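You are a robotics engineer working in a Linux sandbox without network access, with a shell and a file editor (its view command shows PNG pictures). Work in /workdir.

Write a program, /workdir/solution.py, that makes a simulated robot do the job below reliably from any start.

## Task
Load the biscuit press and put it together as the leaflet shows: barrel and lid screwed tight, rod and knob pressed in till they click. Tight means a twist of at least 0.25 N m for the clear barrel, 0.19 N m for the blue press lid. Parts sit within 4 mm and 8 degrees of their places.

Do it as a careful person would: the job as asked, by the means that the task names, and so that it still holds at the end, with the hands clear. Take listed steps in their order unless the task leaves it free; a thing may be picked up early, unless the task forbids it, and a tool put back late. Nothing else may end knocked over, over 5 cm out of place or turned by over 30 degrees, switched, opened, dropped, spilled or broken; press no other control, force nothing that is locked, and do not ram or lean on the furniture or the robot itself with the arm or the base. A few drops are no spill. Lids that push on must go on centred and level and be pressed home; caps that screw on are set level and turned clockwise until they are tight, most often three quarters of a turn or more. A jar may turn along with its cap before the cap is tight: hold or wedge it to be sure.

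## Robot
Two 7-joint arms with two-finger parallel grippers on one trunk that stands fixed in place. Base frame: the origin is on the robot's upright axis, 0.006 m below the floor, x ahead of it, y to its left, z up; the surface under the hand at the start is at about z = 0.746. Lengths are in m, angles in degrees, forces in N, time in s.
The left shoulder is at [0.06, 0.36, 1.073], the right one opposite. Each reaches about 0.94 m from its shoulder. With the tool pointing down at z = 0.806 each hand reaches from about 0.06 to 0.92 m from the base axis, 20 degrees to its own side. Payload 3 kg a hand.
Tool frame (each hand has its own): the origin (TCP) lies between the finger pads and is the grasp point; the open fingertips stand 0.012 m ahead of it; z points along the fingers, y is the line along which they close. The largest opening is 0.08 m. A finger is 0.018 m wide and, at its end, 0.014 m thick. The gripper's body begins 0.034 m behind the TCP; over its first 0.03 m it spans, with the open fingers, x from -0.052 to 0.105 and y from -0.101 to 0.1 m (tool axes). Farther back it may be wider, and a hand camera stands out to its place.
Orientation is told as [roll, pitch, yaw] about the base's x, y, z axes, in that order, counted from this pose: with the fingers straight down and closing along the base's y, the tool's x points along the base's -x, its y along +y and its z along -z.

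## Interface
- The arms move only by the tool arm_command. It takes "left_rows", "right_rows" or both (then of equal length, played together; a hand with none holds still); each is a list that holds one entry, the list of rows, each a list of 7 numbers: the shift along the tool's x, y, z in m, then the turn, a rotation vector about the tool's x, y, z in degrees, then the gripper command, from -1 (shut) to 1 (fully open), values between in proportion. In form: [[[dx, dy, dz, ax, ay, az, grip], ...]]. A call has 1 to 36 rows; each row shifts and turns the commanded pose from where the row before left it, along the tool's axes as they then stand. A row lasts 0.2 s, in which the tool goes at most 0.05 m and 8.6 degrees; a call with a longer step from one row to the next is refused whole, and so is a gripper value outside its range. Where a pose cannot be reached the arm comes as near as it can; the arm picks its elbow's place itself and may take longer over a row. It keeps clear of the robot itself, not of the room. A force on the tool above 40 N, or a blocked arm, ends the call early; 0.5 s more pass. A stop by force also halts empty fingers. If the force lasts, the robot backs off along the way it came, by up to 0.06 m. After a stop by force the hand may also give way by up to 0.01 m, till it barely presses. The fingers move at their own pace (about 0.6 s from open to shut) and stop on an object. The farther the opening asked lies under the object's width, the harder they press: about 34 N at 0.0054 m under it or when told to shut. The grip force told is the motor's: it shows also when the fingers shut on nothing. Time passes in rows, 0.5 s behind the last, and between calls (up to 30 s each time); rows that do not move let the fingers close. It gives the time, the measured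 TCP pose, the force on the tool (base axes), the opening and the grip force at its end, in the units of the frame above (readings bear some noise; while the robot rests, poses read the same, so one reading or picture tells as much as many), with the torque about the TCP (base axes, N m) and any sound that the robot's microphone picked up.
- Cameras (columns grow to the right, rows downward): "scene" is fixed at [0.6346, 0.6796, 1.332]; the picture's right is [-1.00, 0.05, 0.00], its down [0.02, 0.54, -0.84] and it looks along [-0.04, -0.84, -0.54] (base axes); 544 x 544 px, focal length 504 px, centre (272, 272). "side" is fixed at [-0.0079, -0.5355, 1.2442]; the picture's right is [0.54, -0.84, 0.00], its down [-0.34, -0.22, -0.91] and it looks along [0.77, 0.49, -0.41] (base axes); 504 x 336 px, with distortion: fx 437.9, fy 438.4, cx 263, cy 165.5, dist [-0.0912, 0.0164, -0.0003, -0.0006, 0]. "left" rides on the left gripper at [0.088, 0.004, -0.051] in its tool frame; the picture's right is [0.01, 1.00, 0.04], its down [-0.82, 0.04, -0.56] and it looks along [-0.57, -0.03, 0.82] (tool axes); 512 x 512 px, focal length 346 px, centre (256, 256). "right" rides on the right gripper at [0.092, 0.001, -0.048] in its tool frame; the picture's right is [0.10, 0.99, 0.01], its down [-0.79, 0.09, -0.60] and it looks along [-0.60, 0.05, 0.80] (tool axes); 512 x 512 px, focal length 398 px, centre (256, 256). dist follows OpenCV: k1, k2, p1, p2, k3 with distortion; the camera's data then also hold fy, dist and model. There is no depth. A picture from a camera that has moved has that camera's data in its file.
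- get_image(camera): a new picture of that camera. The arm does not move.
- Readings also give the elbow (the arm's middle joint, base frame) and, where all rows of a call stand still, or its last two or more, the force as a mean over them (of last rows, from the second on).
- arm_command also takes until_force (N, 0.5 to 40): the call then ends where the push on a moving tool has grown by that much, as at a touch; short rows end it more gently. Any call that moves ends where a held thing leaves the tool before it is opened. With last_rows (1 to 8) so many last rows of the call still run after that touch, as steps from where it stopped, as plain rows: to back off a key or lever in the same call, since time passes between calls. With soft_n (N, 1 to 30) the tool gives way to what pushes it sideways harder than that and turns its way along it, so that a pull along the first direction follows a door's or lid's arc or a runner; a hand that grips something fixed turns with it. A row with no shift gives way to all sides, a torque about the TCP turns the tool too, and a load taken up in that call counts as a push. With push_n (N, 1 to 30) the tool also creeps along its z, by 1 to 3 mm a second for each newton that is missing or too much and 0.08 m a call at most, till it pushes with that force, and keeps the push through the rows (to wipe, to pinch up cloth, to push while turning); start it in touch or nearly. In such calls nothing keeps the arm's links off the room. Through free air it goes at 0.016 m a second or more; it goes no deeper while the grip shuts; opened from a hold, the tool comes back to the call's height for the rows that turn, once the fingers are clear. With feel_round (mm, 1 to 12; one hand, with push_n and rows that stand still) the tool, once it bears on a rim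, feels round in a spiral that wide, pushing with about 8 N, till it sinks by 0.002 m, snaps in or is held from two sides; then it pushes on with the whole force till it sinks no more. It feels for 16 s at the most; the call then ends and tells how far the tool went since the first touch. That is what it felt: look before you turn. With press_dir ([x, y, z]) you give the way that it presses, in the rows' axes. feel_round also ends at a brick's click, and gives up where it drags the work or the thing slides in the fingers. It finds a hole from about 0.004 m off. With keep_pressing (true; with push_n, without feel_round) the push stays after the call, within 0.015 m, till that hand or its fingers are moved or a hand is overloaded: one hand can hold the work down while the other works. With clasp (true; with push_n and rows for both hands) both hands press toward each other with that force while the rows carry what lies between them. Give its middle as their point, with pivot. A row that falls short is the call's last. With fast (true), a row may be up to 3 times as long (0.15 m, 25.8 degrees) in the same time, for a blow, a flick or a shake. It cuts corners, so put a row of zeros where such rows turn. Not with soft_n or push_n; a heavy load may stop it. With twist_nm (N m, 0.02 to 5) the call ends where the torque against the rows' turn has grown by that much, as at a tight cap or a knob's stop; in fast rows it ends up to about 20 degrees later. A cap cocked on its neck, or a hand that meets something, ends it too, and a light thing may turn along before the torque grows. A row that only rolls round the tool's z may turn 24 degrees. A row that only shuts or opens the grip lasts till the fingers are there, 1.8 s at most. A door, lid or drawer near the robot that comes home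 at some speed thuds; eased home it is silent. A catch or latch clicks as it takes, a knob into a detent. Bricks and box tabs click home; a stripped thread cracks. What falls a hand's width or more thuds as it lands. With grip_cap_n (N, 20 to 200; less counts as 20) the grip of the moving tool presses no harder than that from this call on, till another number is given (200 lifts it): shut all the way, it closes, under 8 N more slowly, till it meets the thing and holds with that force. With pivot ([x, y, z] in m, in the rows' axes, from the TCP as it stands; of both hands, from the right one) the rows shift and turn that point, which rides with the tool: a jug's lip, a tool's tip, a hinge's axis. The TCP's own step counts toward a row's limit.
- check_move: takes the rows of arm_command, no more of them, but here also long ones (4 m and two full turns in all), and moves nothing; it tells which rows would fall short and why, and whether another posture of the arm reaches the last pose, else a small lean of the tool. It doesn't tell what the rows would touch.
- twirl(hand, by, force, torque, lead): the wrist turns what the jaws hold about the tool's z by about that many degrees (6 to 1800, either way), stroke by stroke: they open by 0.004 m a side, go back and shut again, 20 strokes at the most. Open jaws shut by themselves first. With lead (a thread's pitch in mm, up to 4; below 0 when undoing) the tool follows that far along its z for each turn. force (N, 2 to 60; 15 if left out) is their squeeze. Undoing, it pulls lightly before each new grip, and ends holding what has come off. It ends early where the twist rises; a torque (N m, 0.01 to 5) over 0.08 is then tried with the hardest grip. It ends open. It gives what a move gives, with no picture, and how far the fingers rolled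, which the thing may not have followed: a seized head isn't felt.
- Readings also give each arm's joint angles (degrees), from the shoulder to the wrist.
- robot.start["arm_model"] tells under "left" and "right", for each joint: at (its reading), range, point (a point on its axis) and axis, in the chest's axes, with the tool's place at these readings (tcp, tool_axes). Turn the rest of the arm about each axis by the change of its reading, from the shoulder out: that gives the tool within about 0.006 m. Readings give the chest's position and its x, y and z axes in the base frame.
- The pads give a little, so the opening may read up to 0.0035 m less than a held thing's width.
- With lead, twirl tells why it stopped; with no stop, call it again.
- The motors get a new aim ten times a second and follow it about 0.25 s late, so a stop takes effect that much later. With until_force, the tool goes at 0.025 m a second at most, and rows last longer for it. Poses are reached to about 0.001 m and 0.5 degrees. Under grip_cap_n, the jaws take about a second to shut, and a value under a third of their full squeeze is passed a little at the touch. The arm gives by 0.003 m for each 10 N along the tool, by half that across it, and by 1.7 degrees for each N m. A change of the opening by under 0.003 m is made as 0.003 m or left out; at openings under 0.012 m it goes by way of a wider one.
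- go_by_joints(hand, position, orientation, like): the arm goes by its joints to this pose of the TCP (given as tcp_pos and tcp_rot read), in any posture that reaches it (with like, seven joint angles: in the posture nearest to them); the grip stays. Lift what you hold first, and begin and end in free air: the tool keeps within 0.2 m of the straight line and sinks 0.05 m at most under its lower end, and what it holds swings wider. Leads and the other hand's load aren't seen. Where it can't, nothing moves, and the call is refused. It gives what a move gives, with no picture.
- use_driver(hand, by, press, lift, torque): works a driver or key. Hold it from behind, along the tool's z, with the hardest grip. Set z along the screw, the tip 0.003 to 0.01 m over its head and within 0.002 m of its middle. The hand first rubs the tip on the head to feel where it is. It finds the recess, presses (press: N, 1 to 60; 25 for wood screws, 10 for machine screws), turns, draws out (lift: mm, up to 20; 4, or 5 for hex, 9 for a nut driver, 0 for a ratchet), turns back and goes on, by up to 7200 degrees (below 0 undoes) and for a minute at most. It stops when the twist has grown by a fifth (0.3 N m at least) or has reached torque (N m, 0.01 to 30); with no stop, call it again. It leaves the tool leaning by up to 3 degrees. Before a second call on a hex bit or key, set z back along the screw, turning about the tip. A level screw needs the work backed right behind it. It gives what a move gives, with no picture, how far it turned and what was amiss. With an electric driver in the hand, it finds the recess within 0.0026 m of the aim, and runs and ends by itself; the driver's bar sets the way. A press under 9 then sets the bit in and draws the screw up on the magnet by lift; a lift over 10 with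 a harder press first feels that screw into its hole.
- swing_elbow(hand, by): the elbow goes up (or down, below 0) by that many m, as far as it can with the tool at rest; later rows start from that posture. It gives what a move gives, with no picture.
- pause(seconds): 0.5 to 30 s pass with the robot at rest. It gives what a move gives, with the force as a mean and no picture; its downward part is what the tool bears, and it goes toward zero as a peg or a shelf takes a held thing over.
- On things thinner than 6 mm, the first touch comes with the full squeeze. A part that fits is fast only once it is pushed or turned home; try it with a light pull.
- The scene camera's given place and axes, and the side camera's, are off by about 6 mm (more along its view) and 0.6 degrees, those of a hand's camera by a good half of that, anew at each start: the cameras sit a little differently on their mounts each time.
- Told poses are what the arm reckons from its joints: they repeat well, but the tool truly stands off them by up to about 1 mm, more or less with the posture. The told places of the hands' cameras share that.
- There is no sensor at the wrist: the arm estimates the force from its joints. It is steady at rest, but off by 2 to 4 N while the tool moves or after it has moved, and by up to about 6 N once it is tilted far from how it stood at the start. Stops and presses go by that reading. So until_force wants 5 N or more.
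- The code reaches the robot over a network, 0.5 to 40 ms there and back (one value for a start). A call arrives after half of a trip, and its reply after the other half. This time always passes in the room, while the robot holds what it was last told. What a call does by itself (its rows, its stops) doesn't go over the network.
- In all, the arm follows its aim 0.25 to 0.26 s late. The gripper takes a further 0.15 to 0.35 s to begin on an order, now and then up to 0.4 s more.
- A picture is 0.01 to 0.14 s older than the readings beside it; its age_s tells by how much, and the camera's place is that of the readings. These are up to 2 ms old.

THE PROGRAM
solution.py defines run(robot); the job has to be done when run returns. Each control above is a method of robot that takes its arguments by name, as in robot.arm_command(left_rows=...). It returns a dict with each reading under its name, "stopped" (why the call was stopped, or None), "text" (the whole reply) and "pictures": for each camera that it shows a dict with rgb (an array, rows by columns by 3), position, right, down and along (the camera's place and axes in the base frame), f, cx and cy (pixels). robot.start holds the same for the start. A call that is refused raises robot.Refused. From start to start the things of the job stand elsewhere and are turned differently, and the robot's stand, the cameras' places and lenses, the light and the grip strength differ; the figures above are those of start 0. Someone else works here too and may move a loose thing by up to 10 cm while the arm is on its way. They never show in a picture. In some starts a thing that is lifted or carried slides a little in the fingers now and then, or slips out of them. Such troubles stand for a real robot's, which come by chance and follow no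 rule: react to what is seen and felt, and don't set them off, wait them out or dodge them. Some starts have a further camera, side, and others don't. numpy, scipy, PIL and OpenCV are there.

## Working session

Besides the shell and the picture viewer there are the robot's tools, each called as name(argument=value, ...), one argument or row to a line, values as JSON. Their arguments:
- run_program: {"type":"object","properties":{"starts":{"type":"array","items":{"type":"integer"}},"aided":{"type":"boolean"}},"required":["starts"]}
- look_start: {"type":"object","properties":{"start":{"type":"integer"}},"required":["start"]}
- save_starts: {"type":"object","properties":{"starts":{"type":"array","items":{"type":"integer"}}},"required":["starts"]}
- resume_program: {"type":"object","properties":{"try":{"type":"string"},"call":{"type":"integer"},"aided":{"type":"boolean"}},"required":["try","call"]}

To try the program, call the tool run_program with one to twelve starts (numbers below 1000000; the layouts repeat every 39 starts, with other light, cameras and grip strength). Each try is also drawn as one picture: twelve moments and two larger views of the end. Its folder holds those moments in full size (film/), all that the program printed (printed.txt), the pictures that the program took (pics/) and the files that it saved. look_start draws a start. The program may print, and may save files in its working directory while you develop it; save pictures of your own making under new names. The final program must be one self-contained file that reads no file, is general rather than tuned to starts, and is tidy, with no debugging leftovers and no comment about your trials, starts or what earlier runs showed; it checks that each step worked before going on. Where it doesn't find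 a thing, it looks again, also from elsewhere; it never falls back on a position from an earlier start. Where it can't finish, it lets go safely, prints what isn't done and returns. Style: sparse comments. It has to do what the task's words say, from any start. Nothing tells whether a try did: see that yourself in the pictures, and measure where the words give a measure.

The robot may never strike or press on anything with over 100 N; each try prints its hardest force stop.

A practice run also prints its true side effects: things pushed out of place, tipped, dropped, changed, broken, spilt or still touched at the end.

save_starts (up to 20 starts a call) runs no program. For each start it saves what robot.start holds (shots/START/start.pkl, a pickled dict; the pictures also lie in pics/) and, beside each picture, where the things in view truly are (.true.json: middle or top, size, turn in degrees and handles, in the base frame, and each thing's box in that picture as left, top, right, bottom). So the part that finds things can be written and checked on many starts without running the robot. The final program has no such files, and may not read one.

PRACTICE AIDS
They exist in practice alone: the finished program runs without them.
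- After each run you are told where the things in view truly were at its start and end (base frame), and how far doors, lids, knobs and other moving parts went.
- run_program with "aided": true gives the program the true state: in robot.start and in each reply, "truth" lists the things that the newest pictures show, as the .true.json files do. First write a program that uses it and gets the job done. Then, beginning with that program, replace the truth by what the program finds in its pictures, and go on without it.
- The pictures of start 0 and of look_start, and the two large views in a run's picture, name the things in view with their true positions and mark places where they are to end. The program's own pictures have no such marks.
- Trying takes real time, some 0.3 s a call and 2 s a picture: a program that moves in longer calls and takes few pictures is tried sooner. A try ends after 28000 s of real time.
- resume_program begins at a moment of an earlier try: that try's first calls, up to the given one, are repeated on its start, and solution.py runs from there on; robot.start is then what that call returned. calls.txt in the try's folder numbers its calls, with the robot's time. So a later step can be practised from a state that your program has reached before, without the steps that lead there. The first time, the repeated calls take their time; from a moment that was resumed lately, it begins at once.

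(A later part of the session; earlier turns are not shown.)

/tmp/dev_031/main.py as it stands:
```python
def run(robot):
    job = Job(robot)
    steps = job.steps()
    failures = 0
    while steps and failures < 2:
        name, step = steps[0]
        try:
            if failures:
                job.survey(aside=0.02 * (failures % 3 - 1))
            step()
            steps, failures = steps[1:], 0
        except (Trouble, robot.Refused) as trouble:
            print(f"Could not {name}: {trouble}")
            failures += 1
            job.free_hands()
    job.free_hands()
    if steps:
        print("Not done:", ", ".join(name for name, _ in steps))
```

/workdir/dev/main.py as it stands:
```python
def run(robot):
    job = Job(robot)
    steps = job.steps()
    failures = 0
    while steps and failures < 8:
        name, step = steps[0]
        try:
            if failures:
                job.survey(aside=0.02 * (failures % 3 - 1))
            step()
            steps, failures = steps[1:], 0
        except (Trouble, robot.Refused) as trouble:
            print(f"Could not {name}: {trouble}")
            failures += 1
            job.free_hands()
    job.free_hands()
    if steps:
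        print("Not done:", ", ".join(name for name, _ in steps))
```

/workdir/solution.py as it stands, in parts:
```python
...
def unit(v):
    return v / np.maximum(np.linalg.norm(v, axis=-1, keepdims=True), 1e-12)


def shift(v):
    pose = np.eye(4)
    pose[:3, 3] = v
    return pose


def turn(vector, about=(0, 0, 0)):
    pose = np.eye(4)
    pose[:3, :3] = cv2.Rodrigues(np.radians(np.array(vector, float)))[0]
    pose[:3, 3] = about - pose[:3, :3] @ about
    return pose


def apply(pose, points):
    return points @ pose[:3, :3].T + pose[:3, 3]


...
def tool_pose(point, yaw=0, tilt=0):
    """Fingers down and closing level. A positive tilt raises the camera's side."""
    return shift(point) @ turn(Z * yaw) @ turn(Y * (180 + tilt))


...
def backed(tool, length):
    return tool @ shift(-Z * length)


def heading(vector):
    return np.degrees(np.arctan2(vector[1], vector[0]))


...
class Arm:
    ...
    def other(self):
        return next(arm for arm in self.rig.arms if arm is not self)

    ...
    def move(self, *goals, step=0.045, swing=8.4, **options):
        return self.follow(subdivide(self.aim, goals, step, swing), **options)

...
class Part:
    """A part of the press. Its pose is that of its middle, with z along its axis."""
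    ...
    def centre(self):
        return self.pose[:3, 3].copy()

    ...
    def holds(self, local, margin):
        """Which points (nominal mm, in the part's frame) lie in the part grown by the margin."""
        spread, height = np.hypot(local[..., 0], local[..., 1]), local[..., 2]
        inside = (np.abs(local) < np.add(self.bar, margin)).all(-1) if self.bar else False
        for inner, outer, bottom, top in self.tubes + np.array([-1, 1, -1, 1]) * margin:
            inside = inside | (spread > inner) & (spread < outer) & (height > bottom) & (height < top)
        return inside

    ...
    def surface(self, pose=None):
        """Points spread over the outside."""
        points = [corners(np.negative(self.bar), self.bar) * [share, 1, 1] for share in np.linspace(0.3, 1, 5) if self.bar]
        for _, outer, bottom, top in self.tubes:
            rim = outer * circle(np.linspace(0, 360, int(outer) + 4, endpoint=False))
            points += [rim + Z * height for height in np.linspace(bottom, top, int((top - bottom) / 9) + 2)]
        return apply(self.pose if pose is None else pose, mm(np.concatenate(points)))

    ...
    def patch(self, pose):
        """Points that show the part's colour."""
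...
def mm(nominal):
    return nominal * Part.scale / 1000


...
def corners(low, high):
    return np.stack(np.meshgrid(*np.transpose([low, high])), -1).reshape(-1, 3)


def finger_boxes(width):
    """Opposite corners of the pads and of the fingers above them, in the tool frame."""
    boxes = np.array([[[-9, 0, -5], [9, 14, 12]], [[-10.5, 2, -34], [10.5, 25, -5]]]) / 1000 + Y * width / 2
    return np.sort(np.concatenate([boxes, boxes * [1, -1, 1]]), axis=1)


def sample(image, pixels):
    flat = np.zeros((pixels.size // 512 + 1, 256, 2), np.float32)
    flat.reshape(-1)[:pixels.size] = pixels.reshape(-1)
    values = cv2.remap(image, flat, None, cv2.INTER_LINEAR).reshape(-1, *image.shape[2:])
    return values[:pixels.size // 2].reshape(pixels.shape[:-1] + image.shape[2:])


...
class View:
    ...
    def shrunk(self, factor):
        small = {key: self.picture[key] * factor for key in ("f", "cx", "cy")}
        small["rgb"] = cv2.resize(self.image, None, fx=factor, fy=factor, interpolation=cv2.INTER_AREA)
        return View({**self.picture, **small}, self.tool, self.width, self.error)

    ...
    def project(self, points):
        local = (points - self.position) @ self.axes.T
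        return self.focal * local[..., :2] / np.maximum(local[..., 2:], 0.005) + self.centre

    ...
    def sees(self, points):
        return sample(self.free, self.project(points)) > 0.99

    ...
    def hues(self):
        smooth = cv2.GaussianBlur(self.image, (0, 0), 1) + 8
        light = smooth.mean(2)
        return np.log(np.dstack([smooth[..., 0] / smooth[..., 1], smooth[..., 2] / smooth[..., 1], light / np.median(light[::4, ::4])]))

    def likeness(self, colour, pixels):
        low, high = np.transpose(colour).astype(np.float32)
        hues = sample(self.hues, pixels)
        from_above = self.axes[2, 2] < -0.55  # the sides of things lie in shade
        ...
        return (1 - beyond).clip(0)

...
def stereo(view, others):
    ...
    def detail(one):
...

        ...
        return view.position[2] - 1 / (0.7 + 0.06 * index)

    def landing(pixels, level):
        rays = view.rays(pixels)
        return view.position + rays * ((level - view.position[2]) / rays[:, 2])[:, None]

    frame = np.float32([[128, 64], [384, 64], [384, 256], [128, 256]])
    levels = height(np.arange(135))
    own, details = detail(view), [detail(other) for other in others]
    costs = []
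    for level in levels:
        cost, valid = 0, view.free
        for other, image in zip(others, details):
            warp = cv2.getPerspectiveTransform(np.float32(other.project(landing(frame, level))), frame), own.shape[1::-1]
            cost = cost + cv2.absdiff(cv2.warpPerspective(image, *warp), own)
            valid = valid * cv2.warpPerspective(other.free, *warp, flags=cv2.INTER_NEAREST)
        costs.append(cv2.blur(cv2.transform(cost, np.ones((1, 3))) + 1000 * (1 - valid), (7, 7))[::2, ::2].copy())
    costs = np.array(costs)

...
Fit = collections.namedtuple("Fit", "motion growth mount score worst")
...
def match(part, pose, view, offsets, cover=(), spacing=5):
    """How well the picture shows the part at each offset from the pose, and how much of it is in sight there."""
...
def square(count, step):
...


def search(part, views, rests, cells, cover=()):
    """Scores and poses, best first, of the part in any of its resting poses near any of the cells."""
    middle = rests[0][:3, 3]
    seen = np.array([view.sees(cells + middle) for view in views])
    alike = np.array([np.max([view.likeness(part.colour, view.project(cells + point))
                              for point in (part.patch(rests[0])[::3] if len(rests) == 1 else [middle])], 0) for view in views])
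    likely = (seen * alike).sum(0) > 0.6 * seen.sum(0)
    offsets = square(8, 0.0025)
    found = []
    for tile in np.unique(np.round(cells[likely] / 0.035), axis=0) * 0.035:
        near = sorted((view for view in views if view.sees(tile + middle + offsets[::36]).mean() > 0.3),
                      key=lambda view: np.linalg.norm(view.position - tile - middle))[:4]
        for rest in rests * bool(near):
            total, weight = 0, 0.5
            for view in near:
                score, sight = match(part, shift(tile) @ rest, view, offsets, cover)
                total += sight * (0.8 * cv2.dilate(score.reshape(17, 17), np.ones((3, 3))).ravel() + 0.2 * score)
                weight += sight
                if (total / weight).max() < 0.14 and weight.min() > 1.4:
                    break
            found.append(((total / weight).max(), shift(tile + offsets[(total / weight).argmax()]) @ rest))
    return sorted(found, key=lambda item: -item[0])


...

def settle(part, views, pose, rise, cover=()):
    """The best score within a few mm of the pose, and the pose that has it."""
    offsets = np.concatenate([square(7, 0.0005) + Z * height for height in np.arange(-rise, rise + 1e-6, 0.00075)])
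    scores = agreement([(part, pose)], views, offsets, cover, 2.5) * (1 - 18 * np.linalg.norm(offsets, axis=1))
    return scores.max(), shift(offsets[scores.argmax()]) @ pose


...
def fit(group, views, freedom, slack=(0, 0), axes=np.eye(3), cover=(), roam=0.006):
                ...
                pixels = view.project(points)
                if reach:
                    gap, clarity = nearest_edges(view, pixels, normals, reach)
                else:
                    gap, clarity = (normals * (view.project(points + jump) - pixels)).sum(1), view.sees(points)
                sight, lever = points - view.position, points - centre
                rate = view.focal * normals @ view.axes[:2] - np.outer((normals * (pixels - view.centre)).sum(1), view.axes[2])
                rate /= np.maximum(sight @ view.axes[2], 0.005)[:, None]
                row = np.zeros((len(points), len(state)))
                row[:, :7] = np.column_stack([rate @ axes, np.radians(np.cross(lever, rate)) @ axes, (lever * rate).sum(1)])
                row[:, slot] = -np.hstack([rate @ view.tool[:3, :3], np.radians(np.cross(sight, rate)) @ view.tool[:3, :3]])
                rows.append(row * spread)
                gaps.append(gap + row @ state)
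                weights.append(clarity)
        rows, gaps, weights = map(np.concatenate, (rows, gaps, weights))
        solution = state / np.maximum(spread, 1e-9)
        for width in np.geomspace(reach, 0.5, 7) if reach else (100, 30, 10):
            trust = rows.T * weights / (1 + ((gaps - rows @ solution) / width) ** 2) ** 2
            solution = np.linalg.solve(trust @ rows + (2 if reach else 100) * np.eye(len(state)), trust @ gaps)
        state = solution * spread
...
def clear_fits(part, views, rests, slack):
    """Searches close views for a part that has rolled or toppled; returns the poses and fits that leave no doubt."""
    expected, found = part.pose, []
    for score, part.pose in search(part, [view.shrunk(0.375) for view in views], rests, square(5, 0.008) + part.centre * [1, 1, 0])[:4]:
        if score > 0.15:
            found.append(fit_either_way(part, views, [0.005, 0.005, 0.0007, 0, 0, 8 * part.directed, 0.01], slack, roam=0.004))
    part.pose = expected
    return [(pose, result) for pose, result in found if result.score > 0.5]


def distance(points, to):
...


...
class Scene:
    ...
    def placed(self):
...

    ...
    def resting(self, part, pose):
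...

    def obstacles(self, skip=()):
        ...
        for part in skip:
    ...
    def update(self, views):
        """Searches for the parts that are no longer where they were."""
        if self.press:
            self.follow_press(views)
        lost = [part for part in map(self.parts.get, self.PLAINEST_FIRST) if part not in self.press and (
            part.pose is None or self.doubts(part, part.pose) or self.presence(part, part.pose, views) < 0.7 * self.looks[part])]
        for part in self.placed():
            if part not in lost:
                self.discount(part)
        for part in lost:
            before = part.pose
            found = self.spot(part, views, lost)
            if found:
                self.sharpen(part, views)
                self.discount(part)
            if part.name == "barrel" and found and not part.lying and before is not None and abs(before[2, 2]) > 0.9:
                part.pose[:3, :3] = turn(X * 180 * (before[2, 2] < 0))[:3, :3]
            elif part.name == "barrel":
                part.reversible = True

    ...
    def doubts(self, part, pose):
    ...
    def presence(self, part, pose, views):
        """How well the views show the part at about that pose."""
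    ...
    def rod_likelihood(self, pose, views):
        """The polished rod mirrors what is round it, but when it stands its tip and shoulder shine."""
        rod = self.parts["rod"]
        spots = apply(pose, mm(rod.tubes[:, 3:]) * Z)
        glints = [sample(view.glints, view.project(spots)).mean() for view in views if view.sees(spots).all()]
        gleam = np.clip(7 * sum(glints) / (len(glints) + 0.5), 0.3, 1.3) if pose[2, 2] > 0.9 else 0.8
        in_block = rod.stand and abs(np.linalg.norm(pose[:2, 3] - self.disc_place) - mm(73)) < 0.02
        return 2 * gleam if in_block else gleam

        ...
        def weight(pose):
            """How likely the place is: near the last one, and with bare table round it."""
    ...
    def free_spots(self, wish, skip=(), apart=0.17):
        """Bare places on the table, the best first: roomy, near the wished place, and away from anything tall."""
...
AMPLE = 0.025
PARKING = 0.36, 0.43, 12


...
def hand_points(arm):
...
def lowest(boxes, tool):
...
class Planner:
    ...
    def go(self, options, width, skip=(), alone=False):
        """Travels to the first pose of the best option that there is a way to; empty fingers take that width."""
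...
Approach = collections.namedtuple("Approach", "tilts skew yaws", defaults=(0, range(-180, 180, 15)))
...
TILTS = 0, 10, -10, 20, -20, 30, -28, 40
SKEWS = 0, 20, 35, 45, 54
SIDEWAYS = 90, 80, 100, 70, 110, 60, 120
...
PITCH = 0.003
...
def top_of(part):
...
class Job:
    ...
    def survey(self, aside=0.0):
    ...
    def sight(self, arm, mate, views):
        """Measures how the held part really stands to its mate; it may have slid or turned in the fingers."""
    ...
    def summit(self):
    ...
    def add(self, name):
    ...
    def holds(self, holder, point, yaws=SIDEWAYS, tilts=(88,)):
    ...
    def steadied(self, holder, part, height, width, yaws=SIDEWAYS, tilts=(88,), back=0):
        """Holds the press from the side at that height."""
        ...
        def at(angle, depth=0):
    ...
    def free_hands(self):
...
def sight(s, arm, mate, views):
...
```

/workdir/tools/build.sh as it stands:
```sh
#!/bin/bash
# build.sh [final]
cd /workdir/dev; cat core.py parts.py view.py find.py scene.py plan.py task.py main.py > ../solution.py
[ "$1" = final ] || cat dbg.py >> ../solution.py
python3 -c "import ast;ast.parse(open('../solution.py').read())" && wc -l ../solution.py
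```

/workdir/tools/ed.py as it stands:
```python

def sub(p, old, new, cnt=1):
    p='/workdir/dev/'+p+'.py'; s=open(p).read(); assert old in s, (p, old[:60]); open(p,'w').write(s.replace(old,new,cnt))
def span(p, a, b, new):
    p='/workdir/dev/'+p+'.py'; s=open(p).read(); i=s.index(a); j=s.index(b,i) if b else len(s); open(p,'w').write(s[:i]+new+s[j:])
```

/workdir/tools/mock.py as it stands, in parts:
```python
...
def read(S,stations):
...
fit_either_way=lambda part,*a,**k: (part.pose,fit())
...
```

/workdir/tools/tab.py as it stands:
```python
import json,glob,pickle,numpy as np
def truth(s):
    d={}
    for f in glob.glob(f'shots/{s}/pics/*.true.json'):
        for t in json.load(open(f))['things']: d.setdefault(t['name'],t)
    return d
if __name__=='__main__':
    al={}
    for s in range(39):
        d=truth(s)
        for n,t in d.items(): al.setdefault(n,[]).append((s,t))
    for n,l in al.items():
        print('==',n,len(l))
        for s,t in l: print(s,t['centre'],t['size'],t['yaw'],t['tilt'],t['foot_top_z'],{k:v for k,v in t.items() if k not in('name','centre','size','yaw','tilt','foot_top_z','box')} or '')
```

```bash
cd /workdir && for f in parts view find scene plan task; do awk -v f=$f 'length($0)>120 {print f":"NR":"length($0)": "$0}' dev/$f.py | sed 's/: \+/: /'; done
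```

```text
parts:76:127: return turn(unit(np.cross(Z, pose[:3, 2])) * min(np.subtract((0, self.slump, 180), tilt), key=abs), pose[:3, 3]) @ pose
parts:132:123: points = [corners(np.negative(self.bar), self.bar) * [share, 1, 1] for share in np.linspace(0.3, 1, 5) if self.bar]
parts:146:135: return apply(pose, mm(np.linspace(-0.7, 0.7, 12)[:, None] * (X * self.bar[0] if self.bar else Z * self.tubes[:, 3].max())))
view:24:125: """One picture of a hand camera. The error of its mount (shift and turn, tool axes) is shared with its other pictures."""
view:72:136: return np.log(np.dstack([smooth[..., 0] / smooth[..., 1], smooth[..., 2] / smooth[..., 1], light / np.median(light[::4, ::4])]))
view:125:121: warp = cv2.getPerspectiveTransform(np.float32(other.project(landing(frame, level))), frame), own.shape[1::-1]
view:139:122: rival = np.where(np.abs(np.arange(len(levels), dtype=np.int16)[:, None, None] - np.int16(best)) > 3, costs, 99).min(0)
find:39:128: for point in (part.patch(rests[0])[::3] if len(rests) == 1 else [middle])], 0) for view in views])
find:74:125: return max((settle(part, views, shift(centre) @ turn(lean), rise, cover) for lean in leans), key=lambda item: item[0])[1]
find:127:127: rate = view.focal * normals @ view.axes[:2] - np.outer((normals * (pixels - view.centre)).sum(1), view.axes[2])
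find:130:124: row[:, :7] = np.column_stack([rate @ axes, np.radians(np.cross(lever, rate)) @ axes, (lever * rate).sum(1)])
find:131:124: row[:, slot] = -np.hstack([rate @ view.tool[:3, :3], np.radians(np.cross(sight, rate)) @ view.tool[:3, :3]])
find:145:122: return Fit(motion, state[6], state[slots[-1]], score @ sight / (sight.sum() + 0.1), score[sight > 0.3].min(initial=1))
find:162:136: for score, part.pose in search(part, [view.shrunk(0.375) for view in views], rests, square(5, 0.008) + part.centre * [1, 1, 0])[:4]:
find:164:127: found.append(fit_either_way(part, views, [0.005, 0.005, 0.0007, 0, 0, 8 * part.directed, 0.01], slack, roam=0.004))
scene:6:121: """The points, thinned out, that show in two scans or lie on a wide surface of a colour distinct from the table's."""
scene:86:136: points = points[(np.linalg.norm(points[:, :2] - part.centre[:2], axis=1) > 0.075) | (points[:, 2] > self.table + 0.045)]
scene:96:121: clouds = [view.position + (points - view.position) * (view.position[2] - self.table) / (view.position[2] - level)
scene:119:130: gauges.append([Part.scale * growth, part.centre[2] - growth * (self.resting(part, part.pose)[2, 3] - self.table)])
scene:135:129: part.pose is None or self.doubts(part, part.pose) or self.presence(part, part.pose, views) < 0.7 * self.looks[part])]
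scene:168:127: found = [np.max(match(part, pose, view, square(3, 0.0015), self.press), 1) for view in views if view.sees(pose[:3, 3])]
scene:173:122: part.pose, result = fit_either_way(part, near, [0.01, 0.01, rise, 0, 0, 8 * part.directed, growth], (0.002, 0.25))
scene:180:132: own = (distance(self.clutter[:, :2], shell[:, :2]) < 0.012 + 0.15 * np.minimum(heights, top)) & (heights < 1.3 * top + 0.02)
scene:200:125: """Scores, heights of the stand and poses from a search for the part: first as it usually rests, then on any face."""
scene:232:136: scored = [(prior * score * weight(pose), pose) for score, pose in search(part, views, rests, self.CELLS[where], self.press)]
plan:30:124: """The clearance at each tool pose, up to AMPLE; negative where it collides or is out of reach, and the postures."""
plan:33:122: points = np.concatenate([self.scene.obstacles([*skip, *arm.load]), hand_points(arm.other)[:0 if alone else None]])
plan:44:132: result = np.minimum(result, (part.surface(grip) @ tools[:, 2, :3].T).min(0) + tools[:, 2, 3] - self.scene.level + 0.004)
plan:54:128: """The feasible options (cost, arm, poses), best first, weighing cost against clearance and against turning the hand."""
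plan:60:133: for (cost, _, poses), room, strain in zip(own, rooms.reshape(len(own), -1).min(1), strains.reshape(len(own), -1).max(1)):
plan:78:125: """A path by way of that height, maybe drawing in first. The hand turns as its joints would, so it never winds up."""
plan:82:127: drawn = [shift(-unit(way) * np.clip(np.linalg.norm(way) - 0.55, 0, inward)) @ pose for way, pose in zip(outward, ends)]
plan:123:126: raise (Trouble if "force" in str(arm.rig.reply["stopped"]) else Cramped)(f"the {arm.side} arm stopped on its way")
plan:137:122: paths = [[shift(way * min(1, i / 4) + Z * 0.01 * max(0, i - 4)) @ arm.pose for i in range(1, 20)] for way in ways]
plan:154:141: options.append((abs(swing) + 300 * reach + 2 * abs(slope - 26) + 60 * hidden, arm, [shift(eye - tool[:3, :3] @ arm.eye) @ tool]))
task:70:136: for x, y, lean in ((0.45, 0.36, 52), (0.6, 0.38, 22), (0.6, 0.13, 22), (0.45, 0.1, 52), (0.38, 0.13, 12), (0.38, 0.38, 12)):
task:106:135: found.append(fit_either_way(part, views, [0.01, 0.01, 0.0007, 0, 0, 5 * part.directed, 0.01], arm.mount_slack, roam=0.012))
task:211:131: options = [(0, arm, [tool_pose(point + Z * height, yaw) for height in (0.04, 0.012)]) for arm in self.arms for yaw in YAWS]
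task:231:138: for end, tilt, roll, off in itertools.product(ends, (45, 0, -15, -25, -30, -36), (0, 8, -8, 15, -15, 22, -22), {skew, -skew}):
task:299:125: # The dough dents, so the fingers are driven to a width rather than shut: just narrow enough to keep it from sliding.
task:363:132: return distance(np.vstack(np.linspace(shell + 0.4 * way, shell + way, 5)), things).min() - 0.3 * way @ unit(part.centre)
task:401:124: neighbours = [other for other in self.scene.placed() if other not in (part, *moved, *self.press) and not other.stand
task:404:131: resorts = [(one, Approach((*TILTS, 47), skew)) for one in (part, *neighbours) for skew in (SKEWS if one.directed else [0])]
task:429:127: return shift([*top_of(mate)[:2], self.summit() + part.length / 2]) @ turn(Z * (yaw + 90 - heading(tool[:3, 1]))) @ tool
task:493:123: depth = min(depth, lowest(finger_boxes(0), entry) - self.summit() - (0.004 if part.name == "dough" else 0.001))
task:562:137: options.append((0.7 * abs(yaw - yaws[0]) + 3 * abs(tilt - tilts[0]), holder, [backed(tool, 0.09), backed(tool, 0.04), tool]))
task:569:125: poses = self.plan.go(self.holds(holder, [*part.centre[:2], height], yaws, tilts), opening, self.press, alone=True)[1]
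task:598:137: options.append((abs(yaw - yaws[0]), arm, [above, *[turn(Z * span * share, part.centre) @ tool for share in (0, 0.5, -0.5)]]))
task:609:135: """Turns the part clockwise, stroke by stroke: until it is tight against the holder, or without one until it is nearly home."""
task:629:145: if arm.move(*[at(a, 0.003 + PITCH * (span / 2 - a) / 360) for a in np.arange(angle - pace, -span / 2 - 1, -pace)], twist_nm=0.4):
task:648:125: """Lifts the held part off its mate. If the other hand comes up too, the thread has taken hold and is turned back."""
task:702:122: """The barrel's ends look alike, but only one takes the lid's thread: over the other the lid slides right home."""
task:785:135: overlap = max(np.corrcoef([np.linalg.norm(sample(view.grain, view.project(patch + Z * rise)), axis=1) for view in views])[0, 1]
task:807:133: options = [(25 * rank + 1000 * height, arm, [tool_pose(spot + Z * (self.scene.table + height), yaw, tilt) for tilt in tilts])
task:830:127: with self.steadied(holder, self.parts["piston"], self.scene.table + mm(115) + 0.011, 20), support(holder) as moved:
```

```bash
cd /workdir && cat > /tmp/tidy1.py <<'EOF'
exec(open('/workdir/tools/ed.py').read())
# parts
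sub('parts','''        return turn(unit(np.cross(Z, pose[:3, 2])) * min(np.subtract((0, self.slump, 180), tilt), key=abs), pose[:3, 3]) @ pose
''','''        fall = min(np.subtract((0, self.slump, 180), tilt), key=abs)
        return turn(unit(np.cross(Z, pose[:3, 2])) * fall, pose[:3, 3]) @ pose
''')
sub('parts','''        points = [corners(np.negative(self.bar), self.bar) * [share, 1, 1] for share in np.linspace(0.3, 1, 5) if self.bar]
''','''        points = []
        if self.bar:
            points += [corners(np.negative(self.bar), self.bar) * [share, 1, 1] for share in np.linspace(0.3, 1, 5)]
''')
sub('parts','''            return apply(pose, mm(np.linspace(-0.7, 0.7, 12)[:, None] * (X * self.bar[0] if self.bar else Z * self.tubes[:, 3].max())))
''','''            end = X * self.bar[0] if self.bar else Z * self.tubes[:, 3].max()
            return apply(pose, mm(np.linspace(-0.7 * end, 0.7 * end, 12)))
''')
# view
sub('view','''    """One picture of a hand camera. The error of its mount (shift and turn, tool axes) is shared with its other pictures."""
''','''    """One picture of a hand camera. All its pictures share the error of its mount (shift and turn, tool axes)."""
''')
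sub('view','''        light = smooth.mean(2)
        return np.log(np.dstack([smooth[..., 0] / smooth[..., 1], smooth[..., 2] / smooth[..., 1], light / np.median(light[::4, ::4])]))
''','''        red, green, blue = cv2.split(smooth)
        light = smooth.mean(2)
        return np.log(np.dstack([red / green, blue / green, light / np.median(light[::4, ::4])]))
''')
sub('view','''            warp = cv2.getPerspectiveTransform(np.float32(other.project(landing(frame, level))), frame), own.shape[1::-1]
            cost = cost + cv2.absdiff(cv2.warpPerspective(image, *warp), own)
            valid = valid * cv2.warpPerspective(other.free, *warp, flags=cv2.INTER_NEAREST)
''','''            warp = cv2.getPerspectiveTransform(np.float32(other.project(landing(frame, level))), frame)
            cost = cost + cv2.absdiff(cv2.warpPerspective(image, warp, size), own)
            valid = valid * cv2.warpPerspective(other.free, warp, size, flags=cv2.INTER_NEAREST)
''')
sub('view','''    own, details = detail(view), [detail(other) for other in others]
    costs = []
''','''    own, details = detail(view), [detail(other) for other in others]
    size, costs = own.shape[1::-1], []
''')
sub('view','''    rival = np.where(np.abs(np.arange(len(levels), dtype=np.int16)[:, None, None] - np.int16(best)) > 3, costs, 99).min(0)
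''','''    apart = np.abs(np.arange(len(levels), dtype=np.int16)[:, None, None] - np.int16(best))
    rival = np.where(apart > 3, costs, 99).min(0)
''')
# find
sub('find','''    alike = np.array([np.max([view.likeness(part.colour, view.project(cells + point))
                              for point in (part.patch(rests[0])[::3] if len(rests) == 1 else [middle])], 0) for view in views])
''','''    probes = part.patch(rests[0])[::3] if len(rests) == 1 else [middle]
    alike = np.max([[view.likeness(part.colour, view.project(cells + probe)) for probe in probes] for view in views], 1)
''')
sub('find','''    return max((settle(part, views, shift(centre) @ turn(lean), rise, cover) for lean in leans), key=lambda item: item[0])[1]
''','''    found = [settle(part, views, shift(centre) @ turn(lean), rise, cover) for lean in leans]
    return max(found, key=lambda item: item[0])[1]
''')
sub('find','''                rate = view.focal * normals @ view.axes[:2] - np.outer((normals * (pixels - view.centre)).sum(1), view.axes[2])
''','''                outward = (normals * (pixels - view.centre)).sum(1)
                rate = view.focal * normals @ view.axes[:2] - np.outer(outward, view.axes[2])
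''')
sub('find','''                row = np.zeros((len(points), len(state)))
                row[:, :7] = np.column_stack([rate @ axes, np.radians(np.cross(lever, rate)) @ axes, (lever * rate).sum(1)])
                row[:, slot] = -np.hstack([rate @ view.tool[:3, :3], np.radians(np.cross(sight, rate)) @ view.tool[:3, :3]])
''','''                row, tool = np.zeros((len(points), len(state))), view.tool[:3, :3]
                row[:, :6] = np.hstack([rate @ axes, np.radians(np.cross(lever, rate)) @ axes])
                row[:, 6] = (lever * rate).sum(1)
                row[:, slot] = -np.hstack([rate @ tool, np.radians(np.cross(sight, rate)) @ tool])
''')
sub('find','''    return Fit(motion, state[6], state[slots[-1]], score @ sight / (sight.sum() + 0.1), score[sight > 0.3].min(initial=1))
''','''    overall, worst = score @ sight / (sight.sum() + 0.1), score[sight > 0.3].min(initial=1)
    return Fit(motion, state[6], state[slots[-1]], overall, worst)
''')
sub('find','''    for score, part.pose in search(part, [view.shrunk(0.375) for view in views], rests, square(5, 0.008) + part.centre * [1, 1, 0])[:4]:
        if score > 0.15:
            found.append(fit_either_way(part, views, [0.005, 0.005, 0.0007, 0, 0, 8 * part.directed, 0.01], slack, roam=0.004))
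''','''    cells = square(5, 0.008) + part.centre * [1, 1, 0]
    for score, part.pose in search(part, [view.shrunk(0.375) for view in views], rests, cells)[:4]:
        if score > 0.15:
            freedom = 0.005, 0.005, 0.0007, 0, 0, 8 * part.directed, 0.01
            found.append(fit_either_way(part, views, freedom, slack, roam=0.004))
''')
# scene
sub('scene','''    """The points, thinned out, that show in two scans or lie on a wide surface of a colour distinct from the table's."""
''','''    """The points, thinned out, that show in two scans or lie on a wide surface that differs from the table."""
''')
sub('scene','''                points = points[(np.linalg.norm(points[:, :2] - part.centre[:2], axis=1) > 0.075) | (points[:, 2] > self.table + 0.045)]
''','''                away = np.linalg.norm(points[:, :2] - part.centre[:2], axis=1) > 0.075
                points = points[away | (points[:, 2] > self.table + 0.045)]
''')
sub('scene','''        clouds = [view.position + (points - view.position) * (view.position[2] - self.table) / (view.position[2] - level)
                  - Z * self.table for view, (level, points) in zip(views, scans)]
''','''        eyes = [view.position for view in views]
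        clouds = [eye + (points - eye) * (eye[2] - self.table) / (eye[2] - level) - Z * self.table
                  for eye, (level, points) in zip(eyes, scans)]
''')
sub('scene','''                gauges.append([Part.scale * growth, part.centre[2] - growth * (self.resting(part, part.pose)[2, 3] - self.table)])
''','''                height = self.resting(part, part.pose)[2, 3] - self.table
                gauges.append([Part.scale * growth, part.centre[2] - growth * height])
''')
sub('scene','''        lost = [part for part in map(self.parts.get, self.PLAINEST_FIRST) if part not in self.press and (
            part.pose is None or self.doubts(part, part.pose) or self.presence(part, part.pose, views) < 0.7 * self.looks[part])]
''','''        loose = [part for part in map(self.parts.get, self.PLAINEST_FIRST) if part not in self.press]
        lost = [part for part in loose if part.pose is None or self.doubts(part, part.pose)
                or self.presence(part, part.pose, views) < 0.7 * self.looks[part]]
''')
sub('scene','''        found = [np.max(match(part, pose, view, square(3, 0.0015), self.press), 1) for view in views if view.sees(pose[:3, 3])]
''','''        found = [np.max(match(part, pose, view, square(3, 0.0015), self.press), 1)
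                 for view in views if view.sees(pose[:3, 3])]
''')
sub('scene','''        part.pose, result = fit_either_way(part, near, [0.01, 0.01, rise, 0, 0, 8 * part.directed, growth], (0.002, 0.25))
''','''        freedom = 0.01, 0.01, rise, 0, 0, 8 * part.directed, growth
        part.pose, result = fit_either_way(part, near, freedom, (0.002, 0.25))
''')
sub('scene','''        own = (distance(self.clutter[:, :2], shell[:, :2]) < 0.012 + 0.15 * np.minimum(heights, top)) & (heights < 1.3 * top + 0.02)
        own &= heights > 0.032 * bool(part.stand)
''','''        own = distance(self.clutter[:, :2], shell[:, :2]) < 0.012 + 0.15 * np.minimum(heights, top)
        own &= (heights > 0.032 * bool(part.stand)) & (heights < 1.3 * top + 0.02)
''')
sub('scene','''        """Scores, heights of the stand and poses from a search for the part: first as it usually rests, then on any face."""
''','''        """Scores, stand heights and poses from a search for the part: first as it usually rests, then on any face."""
''')
sub('scene','''            scored = [(prior * score * weight(pose), pose) for score, pose in search(part, views, rests, self.CELLS[where], self.press)]
''','''            scored = [(prior * score * weight(pose), pose)
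                      for score, pose in search(part, views, rests, self.CELLS[where], self.press)]
''')
# plan
sub('plan','''        """The clearance at each tool pose, up to AMPLE; negative where it collides or is out of reach, and the postures."""
''','''        """The clearance and the posture at each tool pose; the clearance is negative where the hand cannot be."""
''')
sub('plan','''        points = np.concatenate([self.scene.obstacles([*skip, *arm.load]), hand_points(arm.other)[:0 if alone else None]])
''','''        points = self.scene.obstacles([*skip, *arm.load])
        if not alone:
            points = np.concatenate([points, hand_points(arm.other)])
''')
sub('plan','''            result = np.minimum(result, (part.surface(grip) @ tools[:, 2, :3].T).min(0) + tools[:, 2, 3] - self.scene.level + 0.004)
''','''            bottom = (part.surface(grip) @ tools[:, 2, :3].T).min(0) + tools[:, 2, 3]
            result = np.minimum(result, bottom - self.scene.level + 0.004)
''')
sub('plan','''        """The feasible options (cost, arm, poses), best first, weighing cost against clearance and against turning the hand."""
''','''        """The feasible options (cost, arm, poses), best first, weighing their cost against clearance and strain."""
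''')
sub('plan','''            for (cost, _, poses), room, strain in zip(own, rooms.reshape(len(own), -1).min(1), strains.reshape(len(own), -1).max(1)):
''','''            rooms, strains = rooms.reshape(len(own), -1).min(1), strains.reshape(len(own), -1).max(1)
            for (cost, _, poses), room, strain in zip(own, rooms, strains):
''')
sub('plan','''        """A path by way of that height, maybe drawing in first. The hand turns as its joints would, so it never winds up."""
''','''        """A path by way of that height, maybe drawn in. The hand turns as its joints would, so it never winds up."""
''')
sub('plan','''        drawn = [shift(-unit(way) * np.clip(np.linalg.norm(way) - 0.55, 0, inward)) @ pose for way, pose in zip(outward, ends)]
''','''        drawn = [shift(-unit(way) * np.clip(np.linalg.norm(way) - 0.55, 0, inward)) @ pose
                 for way, pose in zip(outward, ends)]
''')
sub('plan','''            raise (Trouble if "force" in str(arm.rig.reply["stopped"]) else Cramped)(f"the {arm.side} arm stopped on its way")
''','''            kind = Trouble if "force" in str(arm.rig.reply["stopped"]) else Cramped
            raise kind(f"the {arm.side} arm stopped on its way")
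''')
sub('plan','''        paths = [[shift(way * min(1, i / 4) + Z * 0.01 * max(0, i - 4)) @ arm.pose for i in range(1, 20)] for way in ways]
''','''        paths = [shift(way * min(1, i / 4) + Z * 0.01 * max(0, i - 4)) @ arm.pose for way in ways for i in range(1, 20)]
''')
sub('plan','''            options.append((abs(swing) + 300 * reach + 2 * abs(slope - 26) + 60 * hidden, arm, [shift(eye - tool[:3, :3] @ arm.eye) @ tool]))
''','''            cost = abs(swing) + 300 * reach + 2 * abs(slope - 26) + 60 * hidden
            options.append((cost, arm, [shift(eye - tool[:3, :3] @ arm.eye) @ tool]))
''')
sub('plan','''PARKING = 0.36, 0.43, 12
''','''# Places of the camera over the table (x, and y on the arm's own side) and how far it leans ahead.
STATIONS = (0.45, 0.36, 52), (0.6, 0.38, 22), (0.6, 0.13, 22), (0.45, 0.1, 52), (0.38, 0.13, 12), (0.38, 0.38, 12)
PARKING = 0.36, 0.43, 12
''')
# task
sub('task','''((0.45, 0.36, 52), (0.6, 0.38, 22), (0.6, 0.13, 22), (0.45, 0.1, 52), (0.38, 0.13, 12), (0.38, 0.38, 12)):''','STATIONS:')
sub('task','''        expected, found = part.pose, []
        for yaw in range(-48''','''        expected, found = part.pose, []
        freedom = 0.01, 0.01, 0.0007, 0, 0, 5 * part.directed, 0.01
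        for yaw in range(-48''')
sub('task','''[0.01, 0.01, 0.0007, 0, 0, 5 * part.directed, 0.01], arm.mount_slack, roam=0.012''','freedom, arm.mount_slack, roam=0.012')
sub('task','''        options = [(0, arm, [tool_pose(point + Z * height, yaw) for height in (0.04, 0.012)]) for arm in self.arms for yaw in YAWS]
''','''        options = [(0, arm, [tool_pose(point + Z * height, yaw) for height in (0.04, 0.012)])
                   for arm in self.arms for yaw in YAWS]
''')
sub('task','''itertools.product(ends, (45, 0, -15, -25, -30, -36), (0, 8, -8, 15, -15, 22, -22), {skew, -skew})''','itertools.product(ends, LYING_TILTS, LYING_ROLLS, {skew, -skew})')
sub('task','''SKEWS = 0, 20''','''LYING_TILTS = 45, 0, -15, -25, -30, -36
LYING_ROLLS = 0, 8, -8, 15, -15, 22, -22
SKEWS = 0, 20''')
sub('task','''        # The dough dents, so the fingers are driven to a width rather than shut: just narrow enough to keep it from sliding.
''','''        # The dough dents, so the fingers are not shut but set just narrow enough to keep it from sliding.
''')
sub('task','''            return distance(np.vstack(np.linspace(shell + 0.4 * way, shell + way, 5)), things).min() - 0.3 * way @ unit(part.centre)
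''','''            swept = np.vstack(np.linspace(shell + 0.4 * way, shell + way, 5))
            return distance(swept, things).min() - 0.3 * way @ unit(part.centre)
''')
sub('task','''        neighbours = [other for other in self.scene.placed() if other not in (part, *moved, *self.press) and not other.stand
                      and np.linalg.norm(other.centre - part.centre) < 0.14]
''','''        neighbours = [other for other in self.scene.placed() if other not in (part, *moved, *self.press)
                      and not other.stand and np.linalg.norm(other.centre - part.centre) < 0.14]
''')
sub('task','''        resorts = [(one, Approach((*TILTS, 47), skew)) for one in (part, *neighbours) for skew in (SKEWS if one.directed else [0])]
''','''        resorts = [(one, Approach((*TILTS, 47), skew))
                   for one in (part, *neighbours) for skew in (SKEWS if one.directed else [0])]
''')
sub('task','''        return shift([*top_of(mate)[:2], self.summit() + part.length / 2]) @ turn(Z * (yaw + 90 - heading(tool[:3, 1]))) @ tool
''','''        middle = [*top_of(mate)[:2], self.summit() + part.length / 2]
        return shift(middle) @ turn(Z * (yaw + 90 - heading(tool[:3, 1]))) @ tool
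''')
sub('task','''            depth = min(depth, lowest(finger_boxes(0), entry) - self.summit() - (0.004 if part.name == "dough" else 0.001))
''','''            spare = 0.004 if part.name == "dough" else 0.001
            depth = min(depth, lowest(finger_boxes(0), entry) - self.summit() - spare)
''')
sub('task','''            options.append((0.7 * abs(yaw - yaws[0]) + 3 * abs(tilt - tilts[0]), holder, [backed(tool, 0.09), backed(tool, 0.04), tool]))
''','''            cost = 0.7 * abs(yaw - yaws[0]) + 3 * abs(tilt - tilts[0])
            options.append((cost, holder, [backed(tool, 0.09), backed(tool, 0.04), tool]))
''')
sub('task','''        poses = self.plan.go(self.holds(holder, [*part.centre[:2], height], yaws, tilts), opening, self.press, alone=True)[1]
''','''        options = self.holds(holder, [*part.centre[:2], height], yaws, tilts)
        poses = self.plan.go(options, opening, self.press, alone=True)[1]
''')
sub('task','''            options.append((abs(yaw - yaws[0]), arm, [above, *[turn(Z * span * share, part.centre) @ tool for share in (0, 0.5, -0.5)]]))
''','''            stroke = [turn(Z * span * share, part.centre) @ tool for share in (0, 0.5, -0.5)]
            options.append((abs(yaw - yaws[0]), arm, [above, *stroke]))
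''')
sub('task','''        """Turns the part clockwise, stroke by stroke: until it is tight against the holder, or without one until it is nearly home."""
''','''        """Turns the part clockwise in strokes, until it is tight against the holder or, without one, nearly home."""
''')
sub('task','''                if arm.move(*[at(a, 0.003 + PITCH * (span / 2 - a) / 360) for a in np.arange(angle - pace, -span / 2 - 1, -pace)], twist_nm=0.4):
''','''                angles = np.arange(angle - pace, -span / 2 - 1, -pace)
                if arm.move(*[at(a, 0.003 + PITCH * (span / 2 - a) / 360) for a in angles], twist_nm=0.4):
''')
sub('task','''        """Lifts the held part off its mate. If the other hand comes up too, the thread has taken hold and is turned back."""
''','''        """Lifts the held part off its mate. If the other hand comes up too, the thread has caught and is undone."""
''')
sub('task','''        """The barrel's ends look alike, but only one takes the lid's thread: over the other the lid slides right home."""
''','''        """The barrel's ends look alike, but only one takes the lid's thread: over the other the lid slides home."""
''')
sub('task','''        overlap = max(np.corrcoef([np.linalg.norm(sample(view.grain, view.project(patch + Z * rise)), axis=1) for view in views])[0, 1]
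                      for rise in np.linspace(-0.003, 0.003, 13))
''','''        overlap = max(likeness_of_views(views, patch + Z * rise) for rise in np.linspace(-0.003, 0.003, 13))
'''.replace('likeness_of_views','coincidence'))
sub('find','''def settle(''','''def coincidence(views, points):
    """How alike two views show the edges at the points."""
    return np.corrcoef([np.linalg.norm(sample(view.grain, view.project(points)), axis=1) for view in views])[0, 1]


def settle(''')
sub('task','''        options = [(25 * rank + 1000 * height, arm, [tool_pose(spot + Z * (self.scene.table + height), yaw, tilt) for tilt in tilts])
                   for rank, spot in zip(range(3), self.scene.free_spots((0.48, 0.2 * arm.sign)))
                   for yaw in YAWS for height in (0.06, 0.09, 0.12)]
''','''        spots = zip(range(3), self.scene.free_spots((0.48, 0.2 * arm.sign)))
        options = []
        for (rank, spot), yaw, height in itertools.product(spots, YAWS, (0.06, 0.09, 0.12)):
            point = spot + Z * (self.scene.table + height)
            options.append((25 * rank + 1000 * height, arm, [tool_pose(point, yaw, tilt) for tilt in tilts]))
''')
sub('task','''        rod = self.parts["rod"]
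        self.add("rod")''','''        rod, piston = self.parts["rod"], self.parts["piston"]
        self.add("rod")''')
sub('task','''self.steadied(holder, self.parts["piston"], self.scene.table''','self.steadied(holder, piston, self.scene.table')
open('/workdir/dev/main.py','w').write('''

def run(robot):
    job = Job(robot)
    steps = job.steps()
    failures = 0
    while steps and failures < 8:
        name, step = steps[0]
        try:
            if failures:
                job.survey(aside=0.02 * (failures % 3 - 1))
            step()
            steps, failures = steps[1:], 0
        except Exception as trouble:  # whatever went wrong, the hands let go safely and the table is looked over anew
            print(f"Trouble while trying to {name}: {trouble}")
            failures += 1
            job.free_hands()
    job.free_hands()
    print("Not done: " + ", ".join(name for name, _ in steps) if steps else "The press is loaded and put together.")
''')
EOF
python3 /tmp/tidy1.py && bash tools/build.sh final && awk 'length($0)>120' solution.py | wc -l && bash tools/build.sh && timeout 500 python3 -W ignore tools/mock.py 0 3 2>&1 | tail -8 | cut -c1-200
```

```text
2122 ../solution.py
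0
2245 ../solution.py
    3 left [ 749  261  789    0  -15 -150] [ 583    2  794    0   75 -120] ...............................................xxx
    3 left [ 459 -245  783    0   43 -150] [ 502 -212  788    0   43   90] ..................................................................xx
    3 left [ 459 -245  783    0   43 -150] [ 502 -212  788    0   43   90] ..................................................................xx
    3 right [614 -74 792   0   0 -15] [563 -59 797   0   0  75] ...................................xx
    3 right [ 835 -232  783    0    0    0] [554 -81 788   0   0  75] .....................................xxx
    3 left [782  82 777   0   0 -27] [562  12 782   0   0   0] ........................................xxx
    3 right [ 807 -333  781    0    0    0] [ 539 -102  786    0    0   75] ...........................................xxx
3 [ 0.45 -0.02] fooR disL <r28> <r25> <e33> barL-15(4) lidR-20(2) lidL43 <> <> <> barR <s12r28> <> <e33> <> <> <s-12> screw25 screw7 douL <r28> <r25> <> <s12> <> <s-12> pisR(4) <r28> <> <> <> <> <> ro
```

```bash
cd /workdir && grep -n "xx\|'x'" -B12 -A6 tools/mock.py | cut -c1-240 | head -60
```

```text
53-    r=s.plan.room(arm,[turn(Z*a,part.centre)@middle for a in np.linspace(-span/2,span/2,9)],OPEN,s.press)[0]; out.append(f'screw{r.min()*1000:.0f}'); arm.move(turn(Z*-span/2,part.centre)@middle); grip(s,arm,part); return .006*(turned==0)
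54-Job.screw=screw
55-_p=Job.pick
56-def pick(s,part,*a):
57-    arm=_p(s,part,*a); t=np.degrees(np.arcsin(-arm.pose[2,0]*-1)); r=s.plan.room(arm,raised(arm.pose,-.03),arm.width+.008,[part])[0][0]
58-    out.append(f"{part.name[:3]}{arm.side[0].upper()}{'' if abs(t)<1 else round(t)}"+(f'({r*1000:.0f})' if r<.004 else '')); return arm
59-Job.pick=pick
60-_t=Planner.travel
61-def travel(s,arm,goal,opening=None):
62-    try: _t(s,arm,goal,opening)
63-    except Cramped:
64-        e=lambda p:np.round([*p[:3,3]*1000,*Rotation.from_matrix((p@turn(Y*180))[:3,:3]).as_euler('xyz',degrees=True)]).astype(int)
65:        print('   ',st,arm.side,e(arm.pose),e(goal),''.join('!' if r<-.5 else 'x' if r<=0 else '.' for r in s.room(arm,[arm.pose,*s.route(arm,goal,max(arm.pose[2,3],goal[2,3])+.15,True,.15)],max(arm.width,arm.opening),stretch=.008)[0]));
66-Planner.travel=travel
67-for st in map(int,sys.argv[1:]):
68-    TT=truth(st); zt=TT['press foot']['foot_top_z'][0] if 'press foot' in TT else TT['blue press lid']['foot_top_z'][0]; k=TT['clear barrel']['size'][2]/.1
69-    M=Mock(pickle.load(open(f'shots/{st}/start.pkl','rb'))); job=Job(M); out=[]; t0=time.time()
70-    for name,step in job.steps():
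71-        try: step()
```

```bash
cd /workdir && bash tools/build.sh final && cp solution.py final_v1.py && python3 - <<'EOF'
import ast,builtins
src=open('/workdir/solution.py').read(); t=ast.parse(src)
defs={n.name for n in ast.walk(t) if isinstance(n,(ast.FunctionDef,ast.ClassDef))}
names=[n.id for n in ast.walk(t) if isinstance(n,ast.Name) and isinstance(n.ctx,ast.Load)]+[n.attr for n in ast.walk(t) if isinstance(n,ast.Attribute) and isinstance(n.ctx,ast.Load)]
stores={n.id for n in ast.walk(t) if isinstance(n,ast.Name) and isinstance(n.ctx,ast.Store)}|{n.attr for n in ast.walk(t) if isinstance(n,ast.Attribute) and isinstance(n.ctx,ast.Store)}
args={n.arg for n in ast.walk(t) if isinstance(n,ast.arg)}
print('unused',[d for d in defs|stores|args if d not in names])
print('undefined',{n.id for n in ast.walk(t) if isinstance(n,ast.Name) and isinstance(n.ctx,ast.Load)}-defs-stores-args-set(dir(builtins)))
EOF
```

```text
2122 ../solution.py
unused ['_', 'run', '__init__']
undefined {'contextlib', 'itertools', 'cv2', 'trouble', 'Rotation', 'np', 'functools', 'collections', 'ndimage', 'cKDTree'}
```

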